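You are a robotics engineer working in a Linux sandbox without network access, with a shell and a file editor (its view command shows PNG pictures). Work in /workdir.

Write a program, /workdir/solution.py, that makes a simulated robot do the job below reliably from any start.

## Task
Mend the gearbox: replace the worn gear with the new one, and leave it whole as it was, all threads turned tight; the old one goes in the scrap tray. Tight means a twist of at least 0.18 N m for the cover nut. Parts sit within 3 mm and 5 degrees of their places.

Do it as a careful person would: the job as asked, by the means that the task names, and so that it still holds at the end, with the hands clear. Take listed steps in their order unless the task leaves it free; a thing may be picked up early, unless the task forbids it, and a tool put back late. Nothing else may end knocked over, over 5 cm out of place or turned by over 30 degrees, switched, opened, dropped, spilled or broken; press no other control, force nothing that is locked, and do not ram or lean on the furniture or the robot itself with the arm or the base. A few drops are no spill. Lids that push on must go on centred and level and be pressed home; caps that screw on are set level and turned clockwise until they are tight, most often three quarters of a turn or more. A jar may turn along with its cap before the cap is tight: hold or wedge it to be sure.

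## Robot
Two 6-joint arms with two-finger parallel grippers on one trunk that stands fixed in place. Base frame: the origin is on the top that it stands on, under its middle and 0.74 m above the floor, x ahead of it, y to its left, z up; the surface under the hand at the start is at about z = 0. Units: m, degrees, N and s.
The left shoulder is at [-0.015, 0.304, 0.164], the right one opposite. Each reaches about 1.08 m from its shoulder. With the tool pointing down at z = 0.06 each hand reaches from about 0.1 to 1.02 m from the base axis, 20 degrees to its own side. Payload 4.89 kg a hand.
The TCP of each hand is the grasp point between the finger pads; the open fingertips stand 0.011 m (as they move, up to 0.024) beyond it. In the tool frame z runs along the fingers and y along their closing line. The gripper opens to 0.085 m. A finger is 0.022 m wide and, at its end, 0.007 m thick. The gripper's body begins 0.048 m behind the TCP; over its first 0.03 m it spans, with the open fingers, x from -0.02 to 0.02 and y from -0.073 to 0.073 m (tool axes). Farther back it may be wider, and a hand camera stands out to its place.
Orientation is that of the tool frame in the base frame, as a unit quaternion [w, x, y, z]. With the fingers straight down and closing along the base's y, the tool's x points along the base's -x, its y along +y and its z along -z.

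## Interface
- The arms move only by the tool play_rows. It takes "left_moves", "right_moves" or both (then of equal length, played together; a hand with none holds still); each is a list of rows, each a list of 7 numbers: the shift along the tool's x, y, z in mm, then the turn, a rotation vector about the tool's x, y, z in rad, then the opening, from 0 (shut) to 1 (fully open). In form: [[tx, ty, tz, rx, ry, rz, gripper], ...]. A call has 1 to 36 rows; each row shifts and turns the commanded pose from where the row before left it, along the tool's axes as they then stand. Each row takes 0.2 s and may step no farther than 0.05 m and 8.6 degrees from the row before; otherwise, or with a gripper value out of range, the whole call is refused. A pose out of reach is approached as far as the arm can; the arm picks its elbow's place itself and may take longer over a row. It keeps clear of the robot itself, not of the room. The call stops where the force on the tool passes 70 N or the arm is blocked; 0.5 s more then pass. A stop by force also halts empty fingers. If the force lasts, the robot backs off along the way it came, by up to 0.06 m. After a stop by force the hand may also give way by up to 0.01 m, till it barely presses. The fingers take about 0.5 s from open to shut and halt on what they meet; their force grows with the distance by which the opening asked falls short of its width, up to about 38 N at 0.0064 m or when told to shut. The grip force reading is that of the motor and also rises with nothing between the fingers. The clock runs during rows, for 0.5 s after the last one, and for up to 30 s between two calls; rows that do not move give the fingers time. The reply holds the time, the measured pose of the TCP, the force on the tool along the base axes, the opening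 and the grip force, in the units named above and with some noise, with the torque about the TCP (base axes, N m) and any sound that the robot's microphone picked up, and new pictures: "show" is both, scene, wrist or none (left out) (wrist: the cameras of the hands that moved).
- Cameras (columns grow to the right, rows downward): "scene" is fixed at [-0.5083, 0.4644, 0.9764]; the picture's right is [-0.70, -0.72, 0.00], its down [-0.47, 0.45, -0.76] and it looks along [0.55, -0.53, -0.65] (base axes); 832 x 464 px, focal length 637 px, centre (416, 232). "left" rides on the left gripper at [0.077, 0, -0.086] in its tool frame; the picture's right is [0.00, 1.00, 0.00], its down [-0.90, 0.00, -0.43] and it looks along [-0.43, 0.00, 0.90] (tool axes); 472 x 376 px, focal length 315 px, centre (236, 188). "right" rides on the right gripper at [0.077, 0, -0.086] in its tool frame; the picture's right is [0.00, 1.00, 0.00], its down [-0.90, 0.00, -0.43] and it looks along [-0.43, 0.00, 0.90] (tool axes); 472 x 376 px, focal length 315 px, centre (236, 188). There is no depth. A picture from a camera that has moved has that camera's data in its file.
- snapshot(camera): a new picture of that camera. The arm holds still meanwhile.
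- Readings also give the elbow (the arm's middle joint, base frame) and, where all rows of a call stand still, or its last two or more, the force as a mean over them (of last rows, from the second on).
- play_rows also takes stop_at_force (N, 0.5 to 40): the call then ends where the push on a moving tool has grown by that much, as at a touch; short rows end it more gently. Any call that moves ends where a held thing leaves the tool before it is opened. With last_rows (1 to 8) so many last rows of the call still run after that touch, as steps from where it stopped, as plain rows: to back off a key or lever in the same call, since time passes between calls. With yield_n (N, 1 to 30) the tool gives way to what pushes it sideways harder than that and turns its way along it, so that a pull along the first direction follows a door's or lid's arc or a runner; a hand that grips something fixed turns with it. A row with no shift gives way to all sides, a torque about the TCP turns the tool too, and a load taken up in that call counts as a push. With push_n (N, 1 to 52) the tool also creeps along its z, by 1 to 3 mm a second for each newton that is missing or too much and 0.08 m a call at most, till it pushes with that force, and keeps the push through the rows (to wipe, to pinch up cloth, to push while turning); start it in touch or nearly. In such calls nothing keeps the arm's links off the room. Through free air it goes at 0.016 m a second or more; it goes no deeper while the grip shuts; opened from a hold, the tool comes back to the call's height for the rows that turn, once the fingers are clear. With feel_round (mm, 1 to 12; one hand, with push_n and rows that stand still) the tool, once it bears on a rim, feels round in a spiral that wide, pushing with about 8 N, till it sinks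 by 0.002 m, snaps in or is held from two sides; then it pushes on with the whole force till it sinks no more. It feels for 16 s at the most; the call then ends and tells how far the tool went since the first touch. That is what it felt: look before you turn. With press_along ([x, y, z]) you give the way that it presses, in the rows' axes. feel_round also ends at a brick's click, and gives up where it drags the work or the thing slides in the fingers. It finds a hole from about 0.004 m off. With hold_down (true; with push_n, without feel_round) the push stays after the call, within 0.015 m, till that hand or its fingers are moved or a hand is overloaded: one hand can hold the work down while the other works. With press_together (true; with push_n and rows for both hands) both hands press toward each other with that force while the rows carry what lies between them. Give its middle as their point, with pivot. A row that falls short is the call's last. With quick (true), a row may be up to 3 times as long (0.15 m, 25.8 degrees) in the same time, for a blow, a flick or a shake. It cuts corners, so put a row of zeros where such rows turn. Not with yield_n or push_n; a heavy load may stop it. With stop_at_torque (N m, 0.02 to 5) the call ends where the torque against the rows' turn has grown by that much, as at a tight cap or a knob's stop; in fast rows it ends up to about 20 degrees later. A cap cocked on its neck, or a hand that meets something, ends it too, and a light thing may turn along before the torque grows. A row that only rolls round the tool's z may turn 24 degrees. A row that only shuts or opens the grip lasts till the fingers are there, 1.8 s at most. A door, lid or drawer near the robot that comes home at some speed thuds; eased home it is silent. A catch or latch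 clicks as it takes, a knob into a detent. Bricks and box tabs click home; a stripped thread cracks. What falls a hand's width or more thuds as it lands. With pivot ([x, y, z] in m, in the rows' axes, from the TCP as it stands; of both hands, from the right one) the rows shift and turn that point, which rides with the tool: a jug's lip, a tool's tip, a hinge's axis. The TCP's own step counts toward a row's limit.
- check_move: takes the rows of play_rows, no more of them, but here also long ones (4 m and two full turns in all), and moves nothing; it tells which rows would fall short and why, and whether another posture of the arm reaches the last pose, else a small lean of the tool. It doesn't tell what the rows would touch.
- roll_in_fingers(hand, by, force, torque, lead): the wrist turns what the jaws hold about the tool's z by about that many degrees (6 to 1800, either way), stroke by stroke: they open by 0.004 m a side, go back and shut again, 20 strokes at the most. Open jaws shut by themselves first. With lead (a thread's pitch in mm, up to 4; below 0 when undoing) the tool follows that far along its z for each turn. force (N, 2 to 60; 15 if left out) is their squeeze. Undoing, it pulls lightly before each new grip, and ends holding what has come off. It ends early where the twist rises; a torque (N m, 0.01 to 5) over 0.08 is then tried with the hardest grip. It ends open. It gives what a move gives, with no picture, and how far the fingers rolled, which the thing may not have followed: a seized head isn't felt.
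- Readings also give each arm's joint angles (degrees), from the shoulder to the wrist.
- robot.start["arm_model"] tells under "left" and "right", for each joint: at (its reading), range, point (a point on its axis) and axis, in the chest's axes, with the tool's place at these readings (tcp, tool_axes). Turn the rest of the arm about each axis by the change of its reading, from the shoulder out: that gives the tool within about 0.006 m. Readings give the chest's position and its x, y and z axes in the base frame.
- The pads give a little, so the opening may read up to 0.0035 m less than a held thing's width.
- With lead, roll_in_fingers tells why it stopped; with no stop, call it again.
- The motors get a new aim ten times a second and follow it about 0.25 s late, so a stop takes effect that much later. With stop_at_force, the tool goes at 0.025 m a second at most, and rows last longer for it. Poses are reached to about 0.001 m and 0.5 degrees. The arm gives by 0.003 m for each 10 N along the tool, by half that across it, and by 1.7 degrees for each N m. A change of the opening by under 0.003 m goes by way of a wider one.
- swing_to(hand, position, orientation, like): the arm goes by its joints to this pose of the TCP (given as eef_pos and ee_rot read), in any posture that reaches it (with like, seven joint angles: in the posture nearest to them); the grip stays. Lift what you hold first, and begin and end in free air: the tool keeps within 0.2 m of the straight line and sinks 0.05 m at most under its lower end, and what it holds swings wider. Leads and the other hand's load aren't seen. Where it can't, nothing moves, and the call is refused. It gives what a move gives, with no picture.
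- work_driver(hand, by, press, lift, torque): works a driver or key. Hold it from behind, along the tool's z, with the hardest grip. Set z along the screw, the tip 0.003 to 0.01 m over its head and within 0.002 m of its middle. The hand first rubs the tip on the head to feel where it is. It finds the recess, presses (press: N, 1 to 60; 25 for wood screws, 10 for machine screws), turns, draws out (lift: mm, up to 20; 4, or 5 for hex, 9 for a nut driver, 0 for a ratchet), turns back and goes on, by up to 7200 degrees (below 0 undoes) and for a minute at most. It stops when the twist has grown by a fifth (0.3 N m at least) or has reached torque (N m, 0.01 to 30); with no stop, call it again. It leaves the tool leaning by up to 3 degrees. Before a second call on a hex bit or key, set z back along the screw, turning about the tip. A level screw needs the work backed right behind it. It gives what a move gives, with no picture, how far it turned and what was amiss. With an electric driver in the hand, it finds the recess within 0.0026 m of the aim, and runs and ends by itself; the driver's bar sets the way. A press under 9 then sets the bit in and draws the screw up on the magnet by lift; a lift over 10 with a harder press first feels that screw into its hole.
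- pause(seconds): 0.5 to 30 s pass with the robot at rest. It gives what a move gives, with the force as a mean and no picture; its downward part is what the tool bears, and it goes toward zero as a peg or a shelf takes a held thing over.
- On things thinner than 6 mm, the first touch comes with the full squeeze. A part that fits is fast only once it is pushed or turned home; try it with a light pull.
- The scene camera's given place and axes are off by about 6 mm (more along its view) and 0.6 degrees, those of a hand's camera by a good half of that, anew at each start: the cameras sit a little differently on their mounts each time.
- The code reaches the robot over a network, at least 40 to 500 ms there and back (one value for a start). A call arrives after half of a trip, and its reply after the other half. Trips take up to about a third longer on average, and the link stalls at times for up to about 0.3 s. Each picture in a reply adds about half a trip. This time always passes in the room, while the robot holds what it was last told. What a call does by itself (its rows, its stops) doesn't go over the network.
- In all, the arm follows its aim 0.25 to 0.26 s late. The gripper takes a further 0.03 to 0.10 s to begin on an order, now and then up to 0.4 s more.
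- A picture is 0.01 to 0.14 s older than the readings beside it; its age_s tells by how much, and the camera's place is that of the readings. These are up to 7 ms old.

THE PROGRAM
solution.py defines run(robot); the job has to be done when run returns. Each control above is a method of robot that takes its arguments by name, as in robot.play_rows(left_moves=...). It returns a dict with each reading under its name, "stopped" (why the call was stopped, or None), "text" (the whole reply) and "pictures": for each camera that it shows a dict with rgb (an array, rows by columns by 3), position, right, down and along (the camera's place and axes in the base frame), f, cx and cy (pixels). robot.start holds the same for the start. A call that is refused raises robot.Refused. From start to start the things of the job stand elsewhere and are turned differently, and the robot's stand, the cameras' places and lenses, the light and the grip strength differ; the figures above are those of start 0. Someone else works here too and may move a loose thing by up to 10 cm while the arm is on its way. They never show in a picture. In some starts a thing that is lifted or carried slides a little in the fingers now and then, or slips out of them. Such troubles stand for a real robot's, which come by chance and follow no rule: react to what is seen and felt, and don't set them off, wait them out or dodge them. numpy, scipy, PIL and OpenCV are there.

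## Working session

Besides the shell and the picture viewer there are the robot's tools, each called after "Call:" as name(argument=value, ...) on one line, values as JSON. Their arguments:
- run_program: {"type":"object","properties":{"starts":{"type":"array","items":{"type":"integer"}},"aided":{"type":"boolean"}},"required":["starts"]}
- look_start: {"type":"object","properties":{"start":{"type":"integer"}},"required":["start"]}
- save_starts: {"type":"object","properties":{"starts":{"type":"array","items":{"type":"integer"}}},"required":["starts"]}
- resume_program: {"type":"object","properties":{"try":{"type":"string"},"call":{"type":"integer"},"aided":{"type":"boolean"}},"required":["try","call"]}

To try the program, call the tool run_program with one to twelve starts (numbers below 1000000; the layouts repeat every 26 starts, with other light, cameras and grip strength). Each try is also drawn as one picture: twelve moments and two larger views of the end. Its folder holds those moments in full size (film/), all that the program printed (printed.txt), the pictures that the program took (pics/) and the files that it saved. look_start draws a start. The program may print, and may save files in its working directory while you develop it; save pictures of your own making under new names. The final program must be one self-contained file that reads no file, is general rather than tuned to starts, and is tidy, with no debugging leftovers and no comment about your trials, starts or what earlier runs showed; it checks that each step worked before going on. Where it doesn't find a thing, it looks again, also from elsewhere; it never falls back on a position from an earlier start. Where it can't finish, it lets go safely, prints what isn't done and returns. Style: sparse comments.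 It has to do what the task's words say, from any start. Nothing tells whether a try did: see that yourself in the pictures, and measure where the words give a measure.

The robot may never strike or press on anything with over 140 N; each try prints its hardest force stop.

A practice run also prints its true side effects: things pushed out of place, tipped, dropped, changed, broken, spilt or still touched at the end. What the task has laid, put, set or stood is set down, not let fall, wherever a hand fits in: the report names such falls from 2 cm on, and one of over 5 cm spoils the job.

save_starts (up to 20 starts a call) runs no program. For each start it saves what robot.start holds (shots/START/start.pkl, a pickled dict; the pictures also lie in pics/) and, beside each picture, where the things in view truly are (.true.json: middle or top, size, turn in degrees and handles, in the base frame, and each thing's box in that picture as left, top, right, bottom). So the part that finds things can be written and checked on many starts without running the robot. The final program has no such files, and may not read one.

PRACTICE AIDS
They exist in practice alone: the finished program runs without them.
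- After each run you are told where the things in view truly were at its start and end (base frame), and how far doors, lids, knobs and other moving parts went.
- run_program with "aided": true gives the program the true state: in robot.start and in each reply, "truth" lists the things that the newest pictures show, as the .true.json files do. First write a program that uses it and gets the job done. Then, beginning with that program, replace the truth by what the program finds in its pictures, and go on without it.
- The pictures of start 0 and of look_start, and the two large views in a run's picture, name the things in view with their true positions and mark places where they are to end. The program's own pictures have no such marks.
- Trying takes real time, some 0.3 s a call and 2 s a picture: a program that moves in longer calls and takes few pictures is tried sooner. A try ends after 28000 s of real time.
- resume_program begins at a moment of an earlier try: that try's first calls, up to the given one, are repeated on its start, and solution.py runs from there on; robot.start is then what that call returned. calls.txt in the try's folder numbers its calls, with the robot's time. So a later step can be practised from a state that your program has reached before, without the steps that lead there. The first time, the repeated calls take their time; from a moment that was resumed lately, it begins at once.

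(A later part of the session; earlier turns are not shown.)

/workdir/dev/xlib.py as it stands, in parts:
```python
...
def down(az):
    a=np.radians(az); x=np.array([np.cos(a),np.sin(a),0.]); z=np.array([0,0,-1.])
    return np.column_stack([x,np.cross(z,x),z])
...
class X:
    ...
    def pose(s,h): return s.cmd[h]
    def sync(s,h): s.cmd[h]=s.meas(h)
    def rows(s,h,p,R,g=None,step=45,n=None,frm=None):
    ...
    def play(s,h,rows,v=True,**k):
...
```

View /workdir/dev/a.png

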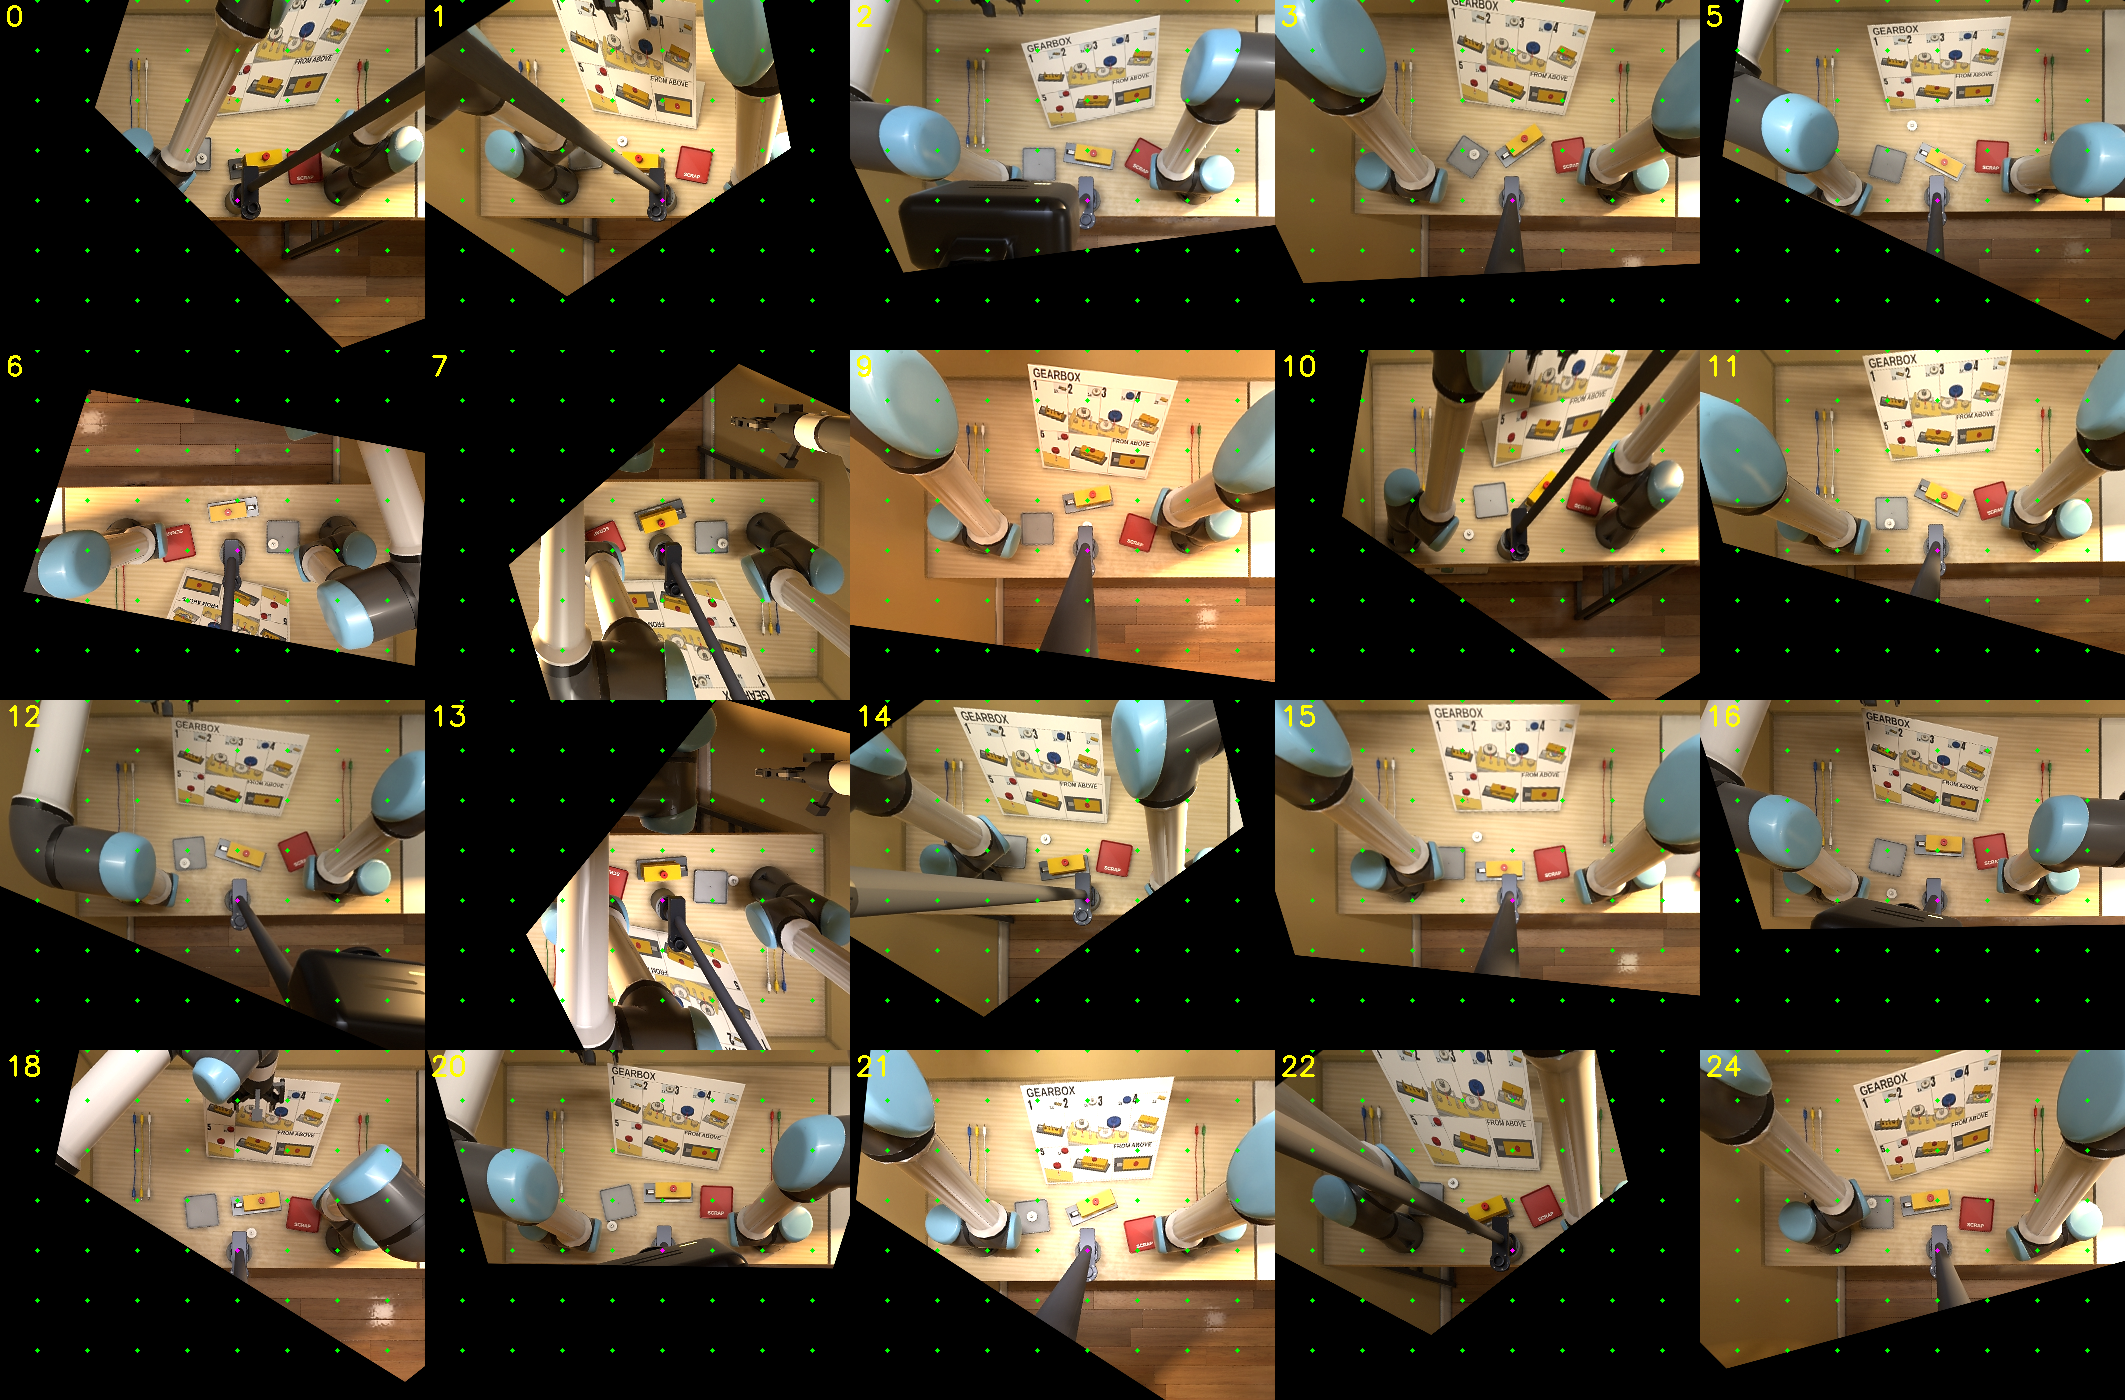

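```bash
cd /workdir; cat > dev/kin.py <<'E'
import numpy as np
UP=np.array([0,0,1.])
SIDE={'left':1,'right':-1}
def chain(hand,p,R):
    """batched IK. p (n,3), R (n,3,3)"""
    s=SIDE[hand]; B=np.array([.06,.42*s,.164])
    zt=R[:,:,2]; W=p-.242*zt; d=W-B
    rho=np.hypot(d[:,0],d[:,1])
    pan=np.arctan2(-s*d[:,1],d[:,0])-np.arcsin(np.minimum(.134/rho,1))
    u=np.stack([np.cos(pan),-s*np.sin(pan),0*pan],1); n=np.stack([-np.sin(pan),-s*np.cos(pan),0*pan],1)
    a=np.cross(n,zt)*s; a/=np.linalg.norm(a,axis=1)[:,None]
    W2=W-.1*a; r=((W2-B)*u).sum(1); h=W2[:,2]-B[2]; D=np.hypot(r,h)
    q2=np.arctan2(r,h)-np.arccos(np.clip((.425**2+D*D-.392**2)/(2*.425*D),-1,1))
    q4=np.pi-np.arccos(np.clip((.425**2+.392**2-D*D)/(2*.425*.392),-1,1))
    E=B+.425*(np.sin(q2)[:,None]*u+np.cos(q2)[:,None]*UP)
    return dict(pan=np.degrees(pan),q2=np.degrees(q2),q4=np.degrees(q4),E=E,u=u,n=n,a=a,W=W,W2=W2)
if __name__=='__main__':
    import pickle
    from scipy.spatial.transform import Rotation as Rot
    for st in (0,1,2):
        d=pickle.load(open(f'shots/{st}/start.pkl','rb'))
        for h in SIDE:
            q=d[h+'_ee_rot']; c=chain(h,np.array([d[h+'_eef_pos']]),Rot.from_quat([q[1:]+q[:1]]).as_matrix())
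            print(d[h+'_joint angles'],c['pan'],c['q2'],c['q4'],c['E']+.007*c['n'],d[h+'_elbow'],c['a'])
E
python3 dev/kin.py
python3 - <<'E'
import pickle,cv2,numpy as np
ims=[]
for s,(x0,y0) in ((7,(380,150)),(13,(400,150)),(8,(110,170)),(7,(0,170))):
    im=pickle.load(open(f'/workdir/shots/{s}/start.pkl','rb'))['pictures']['scene']['rgb'][y0:y0+220,x0:x0+180]
    ims.append(cv2.resize(cv2.convertScaleAbs(im,alpha=2),None,fx=2.6,fy=2.6,interpolation=cv2.INTER_CUBIC))
cv2.imwrite('/workdir/dev/a.png',np.hstack(ims)[...,::-1])
E
```

```text
[33.1, 26.4, 0.0, 63.2, 89.5, 90.0, 33.1] [33.07115229] [26.37892681] [63.17483027] [[0.2144185  0.31109331 0.54474697]] [0.211, 0.3128, 0.5459] [[ 0.83799357 -0.54568011  0.        ]]
[-26.5, -7.0, 0.0, 105.0, 97.9, 90.0, -26.5] [-26.44368001] [-6.99542368] [104.91873754] [[ 0.01677205 -0.39068239  0.58583625]] [0.0163, -0.3917, 0.5868] [[ 0.89537253 -0.4453179  -0.        ]]
[-39.0, -26.6, 0.0, 116.3, 89.8, 90.0, -39.0] [-39.08078583] [-26.59458128] [116.36562356] [[-0.08327921  0.29462228  0.54403355]] [-0.0817, 0.2943, 0.5441] [[0.77625786 0.63041552 0.        ]]
[39.5, 7.1, 0.0, 95.4, 102.5, 90.0, 39.5] [39.54709707] [7.11638545] [95.38087559] [[ 0.09614246 -0.3810786   0.58572603]] [0.0965, -0.383, 0.5877] [[0.77110147 0.63671228 0.        ]]
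[7.5, -1.5, 0.0, 100.6, 99.0, 90.0, 7.6] [7.49840506] [-1.57141836] [100.63325983] [[0.04753141 0.41458079 0.58884017]] [0.0477, 0.4133, 0.5898] [[ 0.99144849 -0.13049859  0.        ]]
[-5.2, 12.1, 0.0, 86.5, 98.6, 90.0, -5.2] [-5.15736505] [12.13285281] [86.49506797] [[ 0.14959376 -0.421058    0.57950673]] [0.1486, -0.4224, 0.5799] [[ 0.99595156 -0.0898915  -0.        ]]
```

View /workdir/dev/a.png

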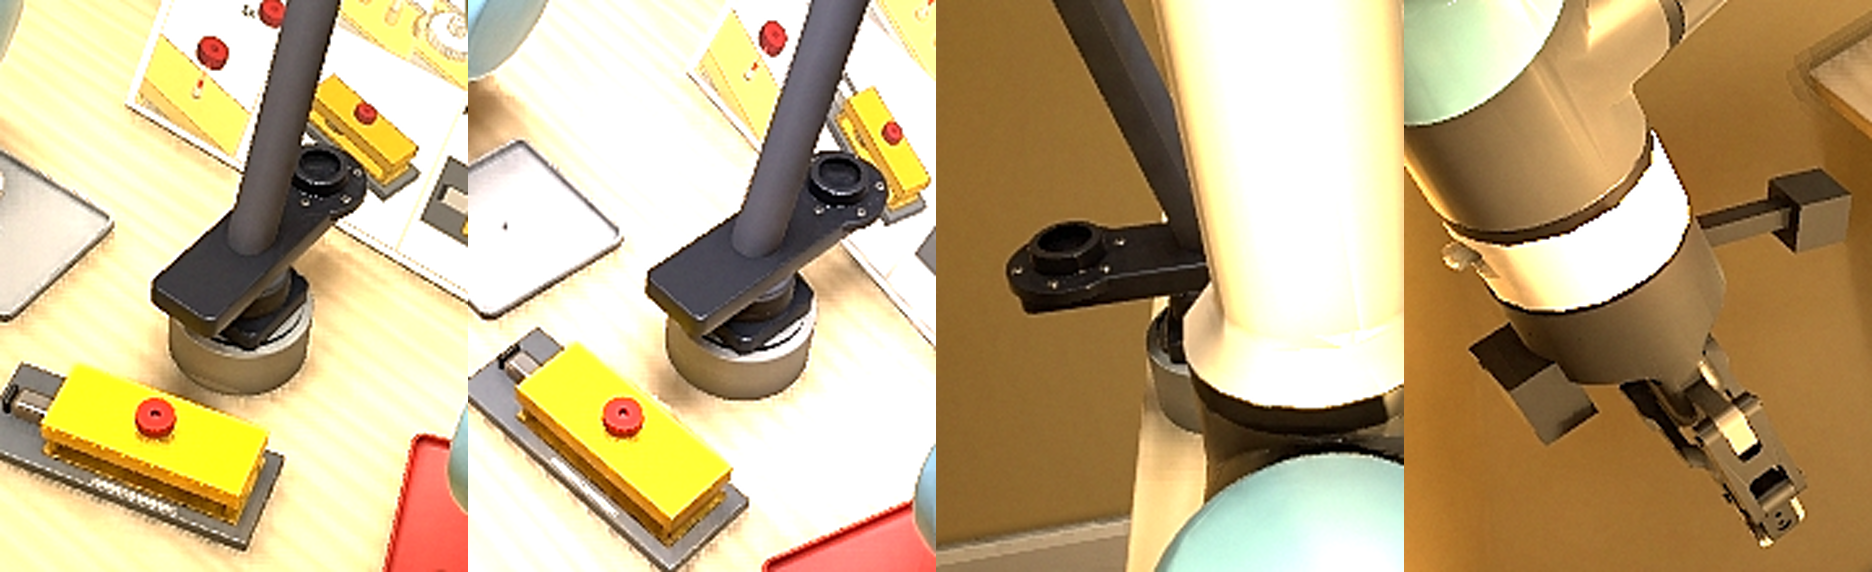

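```bash
cd /workdir; cat > dev/e6.py <<'E'
def both(x,tl,tr):
    a=x.rows('left',*tl); b=x.rows('right',*tr); n=max(len(a),len(b))
    x.last=x.r.play_rows(left_moves=x.rows('left',*tl,n=n),right_moves=x.rows('right',*tr,n=n)); x.sync('left'); x.sync('right')
def run(robot):
    x=X(robot); log=[]; T={}
    def rec(h,tag):
        L=x.last; log.append(dict(tag=tag,hand=h,pic=L['pictures'][h],pos=L[h+'_eef_pos'],rot=L[h+'_ee_rot'],w=L[h+'_gripper_width'],joints=L[h+'_joint angles']))
        if 'scene' in L['pictures']: log.append(dict(tag=tag,hand='scene',pic=L['pictures']['scene']))
        for t in L['truth']: T[t['name']]=t
    for t in robot.start['truth']: T[t['name']]=t
    az={'left':180.,'right':180.}
    def goaz(h,p,a,**k):
        x.sync(h); p0,R0=x.pose(h); rows=[]; m=max(1,int(np.ceil(abs(a-az[h])/100)))
        for i in range(m):
            rows+=x.rows(h,p0+(np.array(p)-p0)*(i+1)/m,down(az[h]+(a-az[h])*(i+1)/m),frm=(p0+(np.array(p)-p0)*i/m,down(az[h]+(a-az[h])*i/m) if i else R0))
        t=robot.check_move(**{h+'_moves':rows[:36]})['text']
        if 'short' in t: print(h,p,a,t); return False
        x.play(h,rows,v=False,**k); az[h]=a; return True
    up=lambda h:(np.r_[x.pose(h)[0][:2],.38],down(180))
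    both(x,up('left'),up('right'))
    both(x,([.5,.286,.42],down(180)),([.45,-.2,.38],down(180)))
    if goaz('right',[.22,0,.3],90,show='both'): rec('right','survey')
    if goaz('right',[.22,0,.3],180,show='wrist'): rec('right','survey')
    if goaz('right',[.22,0,.3],270,show='wrist'): rec('right','survey')
    nut=np.array(T['cover nut']['centre']); yaw=T['cover nut']['yaw']; h='right'
    if nut[1]<-.03:
        goaz(h,[.3,-.05,.38],220);goaz(h,[.5,-.286,.42],180); h='left'; goaz(h,[.22,0,.34],90)
    w=(yaw%180)+(180 if h=='right' else 0); sg=1 if h=='right' else -1
    n=nut[:2]
    if goaz(h,[*(n+[.04,0]),.16],w-sg*80,show='wrist'): rec(h,'cal')
    if goaz(h,[*(n+[-.01,0]),.12],360 if h=='right' else 0,show='wrist'): rec(h,'cal')
    if goaz(h,[*n,.10],w,show='wrist'): rec(h,'cal')
    if 'new gear' in T:
        g=np.array(T['new gear']['centre'])
        if (g[1]>-.08)==(h=='right') or abs(g[1])<.05:
            if goaz(h,[g[0],g[1],.11],360 if h=='right' else 0,show='wrist'): rec(h,'gear')
    pickle.dump(dict(log=log,truth=T,start=robot.start['pictures']),open('log.pkl','wb'))
E
cat dev/xlib.py dev/e6.py > solution.py
```

```text
(no output)
```

Call:
run_program(starts=[2,7,9,13,21,10], aided=true)

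```text
start 2: the program ran to its end; ended at 26 s after 15 calls; force stops 0; side effects: none; picture: runs/009_start2/film.png
truly, at the start (base frame, m): gearbox housing middle [0.174, -0.006, 0.029], turned -99.0 degrees; gearbox cover middle [0.171, -0.024, 0.04], turned -99.0 degrees; cover nut middle [0.171, -0.024, 0.054], turned -99.0 degrees; scrap tray top [0.163, -0.227, 0.004], turned -119.0 degrees; red jack plug middle [0.538, -0.431, 0.006], turned -90.0 degrees; green jack plug middle [0.538, -0.459, 0.006], turned -90.0 degrees; white jack plug middle [0.538, 0.411, 0.006], turned -90.0 degrees; gearbox leaflet middle [0.421, -0.035, 0.133], turned -78.0 degrees; yellow jack plug middle [0.538, 0.441, 0.006], turned -90.0 degrees; white patch lead middle [0.385, 0.41, 0.003]; blue jack plug middle [0.538, 0.471, 0.006], turned -90.0 degrees; yellow patch lead middle [0.385, 0.44, 0.003]; blue patch lead middle [0.385, 0.47, 0.003]; white jack plug middle [0.232, 0.411, 0.006], turned -90.0 degrees
truly, at the end (base frame, m): gearbox housing middle [0.174, -0.006, 0.029], turned -99.0 degrees; gearbox cover middle [0.171, -0.024, 0.04], turned -99.0 degrees; cover nut middle [0.171, -0.024, 0.054], turned -99.0 degrees; scrap tray top [0.163, -0.227, 0.004], turned -119.0 degrees; scrap tray middle [0.163, -0.227, 0.006], turned -119.0 degrees; spares tray middle [0.142, 0.191, 0.006], turned -90.0 degrees; gearbox leaflet middle [0.421, -0.035, 0.133], turned -78.0 degrees; red jack plug middle [0.232, -0.431, 0.006], turned -90.0 degrees; white jack plug middle [0.538, 0.411, 0.006], turned -90.0 degrees; yellow jack plug middle [0.538, 0.441, 0.006], turned -90.0 degrees; green jack plug middle [0.232, -0.459, 0.006], turned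 -90.0 degrees; white patch lead middle [0.385, 0.41, 0.003]; white jack plug middle [0.232, 0.411, 0.006], turned -90.0 degrees
right [np.float64(0.057), np.float64(0.234), 0.11] 360 right hand would fall short: row 10, 11, 12, 13 (row 10: the arm would meet the other arm; short by 0.021 m and 8.0 degrees; no clear posture reaches the last pose from here)

start 7: the program ran to its end; ended at 23 s after 14 calls; force stops 0; side effects: none; picture: runs/009_start7/film.png
truly, at the start (base frame, m): gearbox housing middle [0.129, 0.007, 0.029], turned 107.0 degrees; new gear middle [0.016, -0.241, 0.013], turned 102.0 degrees; gearbox cover middle [0.124, 0.024, 0.04], turned 107.0 degrees; cover nut middle [0.124, 0.024, 0.054], turned 107.0 degrees
truly, at the end (base frame, m): gearbox housing middle [0.129, 0.007, 0.029], turned 107.0 degrees; gearbox cover middle [0.124, 0.024, 0.04], turned 107.0 degrees; cover nut middle [0.124, 0.024, 0.054], turned 107.0 degrees; scrap tray middle [0.023, 0.227, 0.006], turned 114.0 degrees; gearbox leaflet middle [-0.231, -0.011, 0.133], turned 91.0 degrees

start 9: the program ran to its end; ended at 30 s after 16 calls; force stops 0; side effects: none; picture: runs/009_start9/film.png
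truly, at the start (base frame, m): gearbox housing middle [0.201, -0.009, 0.029], turned -79.0 degrees; new gear middle [0.096, -0.006, 0.009], turned -23.0 degrees; gearbox cover middle [0.205, -0.027, 0.04], turned -79.0 degrees; cover nut middle [0.205, -0.027, 0.054], turned -79.0 degrees; scrap tray top [0.07, -0.212, 0.004], turned -108.0 degrees; red jack plug middle [0.488, -0.431, 0.006], turned -90.0 degrees; green jack plug middle [0.488, -0.459, 0.006], turned -90.0 degrees; gearbox leaflet middle [0.406, -0.046, 0.133], turned -96.0 degrees; red patch lead middle [0.335, -0.43, 0.003]; green patch lead middle [0.335, -0.46, 0.003]; white jack plug middle [0.488, 0.411, 0.006], turned -90.0 degrees; yellow jack plug middle [0.488, 0.441, 0.006], turned -90.0 degrees
truly, at the end (base frame, m): gearbox housing middle [0.201, -0.009, 0.029], turned -79.0 degrees; new gear middle [0.096, -0.006, 0.009], turned -23.0 degrees; gearbox cover middle [0.205, -0.027, 0.04], turned -79.0 degrees; scrap tray top [0.07, -0.212, 0.004], turned -108.0 degrees; spares tray middle [0.087, 0.193, 0.006], turned -89.0 degrees; scrap tray middle [0.07, -0.212, 0.006], turned -108.0 degrees; gearbox leaflet middle [0.406, -0.046, 0.133], turned -96.0 degrees; white jack plug middle [0.488, 0.411, 0.006], turned -90.0 degrees; yellow jack plug middle [0.488, 0.441, 0.006], turned -90.0 degrees; red jack plug middle [0.182, -0.431, 0.006], turned -90.0 degrees

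start 13: the program ran to its end; ended at 22 s after 14 calls; force stops 0; side effects: none; picture: runs/009_start13/film.png
truly, at the start (base frame, m): gearbox housing middle [0.133, 0.006, 0.029], turned 94.0 degrees; new gear middle [0.082, -0.273, 0.009], turned -129.0 degrees; gearbox cover middle [0.132, 0.024, 0.04], turned 94.0 degrees; cover nut middle [0.132, 0.024, 0.054], turned 94.0 degrees
truly, at the end (base frame, m): gearbox housing middle [0.133, 0.006, 0.029], turned 94.0 degrees; gearbox cover middle [0.132, 0.024, 0.04], turned 94.0 degrees; cover nut middle [0.132, 0.024, 0.054], turned 94.0 degrees; scrap tray middle [0.074, 0.216, 0.006], turned 75.0 degrees; gearbox leaflet middle [-0.217, -0.001, 0.133], turned 79.0 degrees

start 21: the program ran to its end; ended at 28 s after 15 calls; force stops 0; side effects: none; picture: runs/009_start21/film.png
truly, at the start (base frame, m): gearbox housing middle [0.177, -0.013, 0.029], turned -67.0 degrees; new gear middle [0.143, 0.221, 0.013], turned -84.0 degrees; gearbox cover middle [0.184, -0.03, 0.04], turned -67.0 degrees; cover nut middle [0.184, -0.03, 0.054], turned -67.0 degrees; scrap tray top [0.073, -0.214, 0.004], turned -78.0 degrees; gearbox leaflet middle [0.379, -0.037, 0.133], turned -87.0 degrees; white jack plug middle [0.488, 0.411, 0.006], turned -90.0 degrees; yellow jack plug middle [0.488, 0.441, 0.006], turned -90.0 degrees; red jack plug middle [0.488, -0.431, 0.006], turned -90.0 degrees; blue jack plug middle [0.488, 0.471, 0.006], turned -90.0 degrees; green jack plug middle [0.488, -0.459, 0.006], turned -90.0 degrees; red patch lead middle [0.335, -0.43, 0.003]; green patch lead middle [0.335, -0.46, 0.003]; white patch lead middle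 [0.335, 0.41, 0.003]; yellow patch lead middle [0.335, 0.44, 0.003]
truly, at the end (base frame, m): gearbox housing middle [0.177, -0.013, 0.029], turned -67.0 degrees; new gear middle [0.143, 0.221, 0.013], turned -84.0 degrees; gearbox cover middle [0.184, -0.03, 0.04], turned -67.0 degrees; cover nut middle [0.184, -0.03, 0.054], turned -67.0 degrees; scrap tray top [0.073, -0.214, 0.004], turned -78.0 degrees; gearbox leaflet middle [0.379, -0.037, 0.133], turned -87.0 degrees; scrap tray middle [0.073, -0.214, 0.006], turned -78.0 degrees; spares tray middle [0.143, 0.221, 0.006], turned -84.0 degrees; red jack plug middle [0.182, -0.431, 0.006], turned -90.0 degrees; white jack plug middle [0.488, 0.411, 0.006], turned -90.0 degrees; red patch lead middle [0.335, -0.43, 0.003]; green jack plug middle [0.182, -0.459, 0.006], turned -90.0 degrees; yellow jack plug middle [0.488, 0.441, 0.006], turned -90.0 degrees
right [np.float64(0.143), np.float64(0.221), 0.11] 360 right hand would fall short: row 8, 9 (row 8: the arm would meet the other arm; short by 0.009 m and 2.0 degrees; no clear posture reaches the last pose from here)

start 10: the program ran to its end; ended at 47 s after 20 calls; force stops 0; side effects: none; picture: runs/009_start10/film.png
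truly, at the start (base frame, m): gearbox housing middle [0.184, -0.112, 0.029], turned -41.0 degrees; new gear middle [0.052, 0.163, 0.009], turned 79.0 degrees; gearbox cover middle [0.197, -0.123, 0.04], turned -41.0 degrees; cover nut middle [0.197, -0.123, 0.054], turned -41.0 degrees; scrap tray top [0.195, -0.306, 0.004], turned -106.0 degrees; gearbox leaflet middle [0.457, -0.122, 0.133], turned -77.0 degrees; green jack plug middle [0.538, -0.559, 0.006], turned -90.0 degrees; red jack plug middle [0.538, -0.531, 0.006], turned -90.0 degrees; green patch lead middle [0.385, -0.56, 0.003]; red patch lead middle [0.385, -0.53, 0.003]; spares tray middle [0.186, 0.074, 0.006], turned -84.0 degrees; white patch lead middle [0.385, 0.31, 0.003]; scrap tray middle [0.195, -0.306, 0.006], turned -106.0 degrees; yellow patch lead middle [0.385, 0.34, 0.003]; white jack plug middle [0.538, 0.311, 0.006], turned -90.0 degrees
truly, at the end (base frame, m): gearbox housing middle [0.184, -0.112, 0.029], turned -41.0 degrees; new gear middle [0.052, 0.163, 0.009], turned 79.0 degrees; gearbox cover middle [0.197, -0.123, 0.04], turned -41.0 degrees; cover nut middle [0.197, -0.123, 0.054], turned -41.0 degrees; scrap tray top [0.195, -0.306, 0.004], turned -106.0 degrees; scrap tray middle [0.195, -0.306, 0.006], turned -106.0 degrees; spares tray middle [0.186, 0.074, 0.006], turned -84.0 degrees; gearbox leaflet middle [0.457, -0.122, 0.133], turned -77.0 degrees
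```

```bash
cd /workdir; ls -ld --time-style=full-iso runs/*/printed.txt runs/*/solution.py | tail -12 | cut -c30-
```

```text
0 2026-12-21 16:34:32.481590127 +0000 runs/009_start10/printed.txt
8 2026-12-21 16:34:31.105573379 +0000 runs/009_start10/solution.py
0 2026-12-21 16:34:32.317590136 +0000 runs/009_start13/printed.txt
8 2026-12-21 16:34:31.011875033 +0000 runs/009_start13/solution.py
0 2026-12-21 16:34:42.733589592 +0000 runs/009_start2/printed.txt
8 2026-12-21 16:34:09.896817135 +0000 runs/009_start2/solution.py
9 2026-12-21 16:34:44.297589511 +0000 runs/009_start21/printed.txt
8 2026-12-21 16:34:09.599170201 +0000 runs/009_start21/solution.py
0 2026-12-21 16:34:11.026157460 +0000 runs/009_start7/printed.txt
8 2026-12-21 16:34:09.759071994 +0000 runs/009_start7/solution.py
0 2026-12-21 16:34:11.017591247 +0000 runs/009_start9/printed.txt
8 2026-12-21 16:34:09.746059498 +0000 runs/009_start9/solution.py
```

```bash
cd /workdir && ls -la . dev runs runs/009_start2 runs/009_start2/pics && cat dev/xlib.py && cat dev/e6.py && cat dev/kin.py && cat dev/sheet.py
```

```text
.:
total 36
drwxr-xr-x  7 agent agent 4096 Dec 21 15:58 .
drwxr-xr-x 22 root  root  4096 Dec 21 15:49 ..
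drwxr-xr-x  2 agent agent 4096 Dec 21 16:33 dev
drwxr-xr-x  2 agent agent 4096 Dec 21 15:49 pics
drwxr-xr-x 14 agent agent 4096 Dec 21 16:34 runs
drwxr-xr-x 28 agent agent 4096 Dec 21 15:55 shots
-rw-r--r--  1 agent agent 5308 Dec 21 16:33 solution.py
drwxr-xr-x  3 agent agent 4096 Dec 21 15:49 start0

dev:
total 14744
drwxr-xr-x 2 agent agent    4096 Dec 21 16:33 .
drwxr-xr-x 7 agent agent    4096 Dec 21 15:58 ..
-rw-r--r-- 1 agent agent 1271195 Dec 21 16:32 a.png
-rw-r--r-- 1 agent agent    1574 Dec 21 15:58 e1.py
-rw-r--r-- 1 agent agent    1281 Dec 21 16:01 e2.py
-rw-r--r-- 1 agent agent     970 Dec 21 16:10 e3.py
-rw-r--r-- 1 agent agent    1400 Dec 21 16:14 e4.py
-rw-r--r-- 1 agent agent    1405 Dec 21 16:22 e5.py
-rw-r--r-- 1 agent agent    2305 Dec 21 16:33 e6.py
-rw-r--r-- 1 agent agent    1278 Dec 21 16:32 kin.py
-rw-r--r-- 1 agent agent 3135691 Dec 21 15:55 m0.png
-rw-r--r-- 1 agent agent 3164751 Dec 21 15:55 m12.png
-rw-r--r-- 1 agent agent 3236639 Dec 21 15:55 m18.png
-rw-r--r-- 1 agent agent 1047083 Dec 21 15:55 m24.png
-rw-r--r-- 1 agent agent 3180031 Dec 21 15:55 m6.png
-rw-r--r-- 1 agent agent    1165 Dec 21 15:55 mont.py
-rw-r--r-- 1 agent agent     810 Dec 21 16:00 sheet.py
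-rw-r--r-- 1 agent agent    3003 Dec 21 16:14 xlib.py

runs:
total 56
drwxr-xr-x 14 agent agent 4096 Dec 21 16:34 .
drwxr-xr-x  7 agent agent 4096 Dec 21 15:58 ..
drwxr-xr-x  3 agent agent 4096 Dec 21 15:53 002_start1
drwxr-xr-x  4 agent agent 4096 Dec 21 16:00 004_start20
drwxr-xr-x  4 agent agent 4096 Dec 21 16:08 005_start20
drwxr-xr-x  4 agent agent 4096 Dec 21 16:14 006_start20
drwxr-xr-x  4 agent agent 4096 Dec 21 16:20 007_start20
drwxr-xr-x  4 agent agent 4096 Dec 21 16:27 008_start20
drwxr-xr-x  4 agent agent 4096 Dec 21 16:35 009_start10
drwxr-xr-x  4 agent agent 4096 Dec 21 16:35 009_start13
drwxr-xr-x  4 agent agent 4096 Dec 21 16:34 009_start2
drwxr-xr-x  4 agent agent 4096 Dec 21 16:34 009_start21
drwxr-xr-x  4 agent agent 4096 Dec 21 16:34 009_start7
drwxr-xr-x  4 agent agent 4096 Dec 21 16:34 009_start9

runs/009_start2:
total 7476
drwxr-xr-x  4 agent agent    4096 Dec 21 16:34 .
drwxr-xr-x 14 agent agent    4096 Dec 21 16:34 ..
-rw-r--r--  1 agent agent     292 Jan  1  1970 calls.txt
drwxr-xr-x  2 agent agent    4096 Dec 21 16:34 film
-rw-r--r--  1 agent agent 1035185 Jan  1  1970 film.png
-rw-r--r--  1 agent agent 6583163 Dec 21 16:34 log.pkl
drwxr-xr-x  2 agent agent    4096 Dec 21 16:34 pics
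-rw-r--r--  1 agent agent     230 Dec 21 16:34 printed.txt
-rw-r--r--  1 agent agent    5308 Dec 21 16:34 solution.py

runs/009_start2/pics:
total 2668
drwxr-xr-x 2 agent agent   4096 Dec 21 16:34 .
drwxr-xr-x 4 agent agent   4096 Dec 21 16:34 ..
-rw-r--r-- 1 agent agent    193 Jan  1  1970 000_left.json
-rw-r--r-- 1 agent agent 196260 Jan  1  1970 000_left.png
-rw-r--r-- 1 agent agent    195 Jan  1  1970 000_right.json
-rw-r--r-- 1 agent agent 185057 Jan  1  1970 000_right.png
-rw-r--r-- 1 agent agent    198 Jan  1  1970 000_scene.json
-rw-r--r-- 1 agent agent 496471 Jan  1  1970 000_scene.png
-rw-r--r-- 1 agent agent    198 Jan  1  1970 004_right.json
-rw-r--r-- 1 agent agent 227666 Jan  1  1970 004_right.png
-rw-r--r-- 1 agent agent    198 Jan  1  1970 004_scene.json
-rw-r--r-- 1 agent agent 479276 Jan  1  1970 004_scene.png
-rw-r--r-- 1 agent agent    195 Jan  1  1970 006_right.json
-rw-r--r-- 1 agent agent 229659 Jan  1  1970 006_right.png
-rw-r--r-- 1 agent agent    197 Jan  1  1970 008_right.json
-rw-r--r-- 1 agent agent 223512 Jan  1  1970 008_right.png
-rw-r--r-- 1 agent agent    200 Jan  1  1970 011_right.json
-rw-r--r-- 1 agent agent 217140 Jan  1  1970 011_right.png
-rw-r--r-- 1 agent agent    199 Jan  1  1970 013_right.json
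-rw-r--r-- 1 agent agent 207491 Jan  1  1970 013_right.png
-rw-r--r-- 1 agent agent    199 Jan  1  1970 016_right.json
-rw-r--r-- 1 agent agent 195608 Jan  1  1970 016_right.png
import numpy as np, pickle, time
from scipy.spatial.transform import Rotation as Rot
np.set_printoptions(precision=4,suppress=True,linewidth=200)
def down(az):
    a=np.radians(az); x=np.array([np.cos(a),np.sin(a),0.]); z=np.array([0,0,-1.])
    return np.column_stack([x,np.cross(z,x),z])
def qR(q): return Rot.from_quat([q[1],q[2],q[3],q[0]]).as_matrix()
class X:
    def __init__(s,robot):
        s.r=robot; s.last=robot.start; s.g={'left':1.,'right':1.}; s.n=0; s.cmd={h:s.meas(h) for h in s.g}
        for h in s.g: s.g[h]=1. if s.last[h+'_gripper_width']>0.083 else 0.
    def meas(s,h): return np.array(s.last[h+'_eef_pos']),qR(s.last[h+'_ee_rot'])
    def pose(s,h): return s.cmd[h]
    def sync(s,h): s.cmd[h]=s.meas(h)
    def rows(s,h,p,R,g=None,step=45,n=None,frm=None):
        p0,R0=frm or s.pose(h); g=s.g[h] if g is None else g
        rv=Rot.from_matrix(R0.T@R).as_rotvec(); d=(np.array(p)-p0)*1000
        n=n or max(1,int(np.ceil(max(np.linalg.norm(d)/step,np.degrees(np.linalg.norm(rv))/8.3))))
        out=[]
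        for i in range(n):
            Ri=R0@Rot.from_rotvec(rv*i/n).as_matrix()
            out.append([*map(float,Ri.T@d/n),*map(float,rv/n),float(g)])
        return out
    def play(s,h,rows,v=True,**k):
        for i in range(0,len(rows),36):
            s.last=s.r.play_rows(**{h+'_moves':rows[i:i+36]},**k)
        s.g[h]=rows[-1][6]
        p,R=s.cmd[h]
        for r in rows: p=p+R@np.array(r[:3])/1000; R=R@Rot.from_rotvec(r[3:6]).as_matrix()
        s.cmd[h]=(p,R)
        if s.last['stopped'] or 'push_n' in k or 'yield_n' in k: s.sync(h)
        if v: s.say(h)
        return s.last
    def say(s,h,tag=''):
        L=s.last; p,R=s.meas(h)
        print(tag,h[0],L['clock'],p*1000,'e',np.round((p-s.cmd[h][0])*1000,1),'az%.1f'%np.degrees(np.arctan2(R[1,0],R[0,0])),np.round(np.degrees(R[:2,2]),1),'F',L[h+'_force'],'T',L[h+'_ft_torque'][2],'w',L[h+'_gripper_width'],L[h+'_gripper_force'],s.extra()[:110])
    def go(s,h,p,R,g=None,step=45,n=None,hold=0,**k):
        if np.isscalar(R): R=down(R)
        rows=s.rows(h,p,R,g,step,n)
        rows+=[[0,0,0,0,0,0,rows[-1][6]]]*hold
        return s.play(h,rows,**k)
    def grip(s,h,g,**k): return s.play(h,[[0,0,0,0,0,0,float(g)]],**k)
    def snap(s,c):
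        r=s.r.snapshot(camera=c); return r
    def truth(s,name):
        for t in s.r.start.get('truth',[]):
            if t['name']==name: return t
    def extra(s):
        return ' | '.join(l for l in s.last['text'].split('\n') if not l.startswith(('clock','left_','right_','chest','left joints','right joints')))
    def tr(s,*names):
        for t in s.last.get('truth',[]):
            if not any(k in t['name'] for k in('lead','plug','leaflet','tray')): print('    ',t['name'],t.get('centre'),t.get('size'),t.get('yaw'),t.get('tilt'),t.get('foot_top_z'))
    def to(s,h,p,R,**k):
        s.sync(h); s.go(h,p,R,**k)
Z=lambda g,n=1:[[0,0,0,0,0,0,float(g)]]*n
turn=lambda deg,n,g,lead=0:[[0,0,lead*deg/n/360,0,0,float(np.radians(deg/n)),float(g)]]*n
def both(x,tl,tr):
    a=x.rows('left',*tl); b=x.rows('right',*tr); n=max(len(a),len(b))
    x.last=x.r.play_rows(left_moves=x.rows('left',*tl,n=n),right_moves=x.rows('right',*tr,n=n)); x.sync('left'); x.sync('right')
def run(robot):
    x=X(robot); log=[]; T={}
    def rec(h,tag):
        L=x.last; log.append(dict(tag=tag,hand=h,pic=L['pictures'][h],pos=L[h+'_eef_pos'],rot=L[h+'_ee_rot'],w=L[h+'_gripper_width'],joints=L[h+'_joint angles']))
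        if 'scene' in L['pictures']: log.append(dict(tag=tag,hand='scene',pic=L['pictures']['scene']))
        for t in L['truth']: T[t['name']]=t
    for t in robot.start['truth']: T[t['name']]=t
    az={'left':180.,'right':180.}
    def goaz(h,p,a,**k):
        x.sync(h); p0,R0=x.pose(h); rows=[]; m=max(1,int(np.ceil(abs(a-az[h])/100)))
        for i in range(m):
            rows+=x.rows(h,p0+(np.array(p)-p0)*(i+1)/m,down(az[h]+(a-az[h])*(i+1)/m),frm=(p0+(np.array(p)-p0)*i/m,down(az[h]+(a-az[h])*i/m) if i else R0))
        t=robot.check_move(**{h+'_moves':rows[:36]})['text']
        if 'short' in t: print(h,p,a,t); return False
        x.play(h,rows,v=False,**k); az[h]=a; return True
    up=lambda h:(np.r_[x.pose(h)[0][:2],.38],down(180))
    both(x,up('left'),up('right'))
    both(x,([.5,.286,.42],down(180)),([.45,-.2,.38],down(180)))
    if goaz('right',[.22,0,.3],90,show='both'): rec('right','survey')
    if goaz('right',[.22,0,.3],180,show='wrist'): rec('right','survey')
    if goaz('right',[.22,0,.3],270,show='wrist'): rec('right','survey')
    nut=np.array(T['cover nut']['centre']); yaw=T['cover nut']['yaw']; h='right'
    if nut[1]<-.03:
        goaz(h,[.3,-.05,.38],220);goaz(h,[.5,-.286,.42],180); h='left'; goaz(h,[.22,0,.34],90)
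    w=(yaw%180)+(180 if h=='right' else 0); sg=1 if h=='right' else -1
    n=nut[:2]
    if goaz(h,[*(n+[.04,0]),.16],w-sg*80,show='wrist'): rec(h,'cal')
    if goaz(h,[*(n+[-.01,0]),.12],360 if h=='right' else 0,show='wrist'): rec(h,'cal')
    if goaz(h,[*n,.10],w,show='wrist'): rec(h,'cal')
    if 'new gear' in T:
        g=np.array(T['new gear']['centre'])
        if (g[1]>-.08)==(h=='right') or abs(g[1])<.05:
            if goaz(h,[g[0],g[1],.11],360 if h=='right' else 0,show='wrist'): rec(h,'gear')
    pickle.dump(dict(log=log,truth=T,start=robot.start['pictures']),open('log.pkl','wb'))
import numpy as np
UP=np.array([0,0,1.])
SIDE={'left':1,'right':-1}
def chain(hand,p,R):
    """batched IK. p (n,3), R (n,3,3)"""
    s=SIDE[hand]; B=np.array([.06,.42*s,.164])
    zt=R[:,:,2]; W=p-.242*zt; d=W-B
    rho=np.hypot(d[:,0],d[:,1])
    pan=np.arctan2(-s*d[:,1],d[:,0])-np.arcsin(np.minimum(.134/rho,1))
    u=np.stack([np.cos(pan),-s*np.sin(pan),0*pan],1); n=np.stack([-np.sin(pan),-s*np.cos(pan),0*pan],1)
    a=np.cross(n,zt)*s; a/=np.linalg.norm(a,axis=1)[:,None]
    W2=W-.1*a; r=((W2-B)*u).sum(1); h=W2[:,2]-B[2]; D=np.hypot(r,h)
    q2=np.arctan2(r,h)-np.arccos(np.clip((.425**2+D*D-.392**2)/(2*.425*D),-1,1))
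    q4=np.pi-np.arccos(np.clip((.425**2+.392**2-D*D)/(2*.425*.392),-1,1))
    E=B+.425*(np.sin(q2)[:,None]*u+np.cos(q2)[:,None]*UP)
    return dict(pan=np.degrees(pan),q2=np.degrees(q2),q4=np.degrees(q4),E=E,u=u,n=n,a=a,W=W,W2=W2)
if __name__=='__main__':
    import pickle
    from scipy.spatial.transform import Rotation as Rot
    for st in (0,1,2):
        d=pickle.load(open(f'shots/{st}/start.pkl','rb'))
        for h in SIDE:
            q=d[h+'_ee_rot']; c=chain(h,np.array([d[h+'_eef_pos']]),Rot.from_quat([q[1:]+q[:1]]).as_matrix())
            print(d[h+'_joint angles'],c['pan'],c['q2'],c['q4'],c['E']+.007*c['n'],d[h+'_elbow'],c['a'])
import sys,glob,cv2,numpy as np,os
# usage: sheet.py rundir out cols scale names...
d,out,cols,sc=sys.argv[1],sys.argv[2],int(sys.argv[3]),float(sys.argv[4])
fs=[]
for n in sys.argv[5:]: fs+=sorted(glob.glob(f'{d}/pics/{n}*.png'))
if not sys.argv[5:]: fs=[f for f in sorted(glob.glob(f'{d}/pics/*.png')) if 'scene' not in f and '000_' not in f]
fs=[f for f in fs if 'scene' not in f]
ims=[]
for f in fs:
    im=cv2.imread(f); g=min(3,200/np.percentile(im,98)); im=cv2.convertScaleAbs(im,alpha=g)
    im=cv2.resize(im,None,fx=sc,fy=sc,interpolation=cv2.INTER_CUBIC if sc>1 else cv2.INTER_AREA)
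    cv2.putText(im,os.path.basename(f)[:-4],(5,18),0,.55,(0,255,255),2); ims.append(im)
while len(ims)%cols: ims.append(ims[0]*0)
cv2.imwrite(out,np.vstack([np.hstack(ims[i:i+cols]) for i in range(0,len(ims),cols)]))
```

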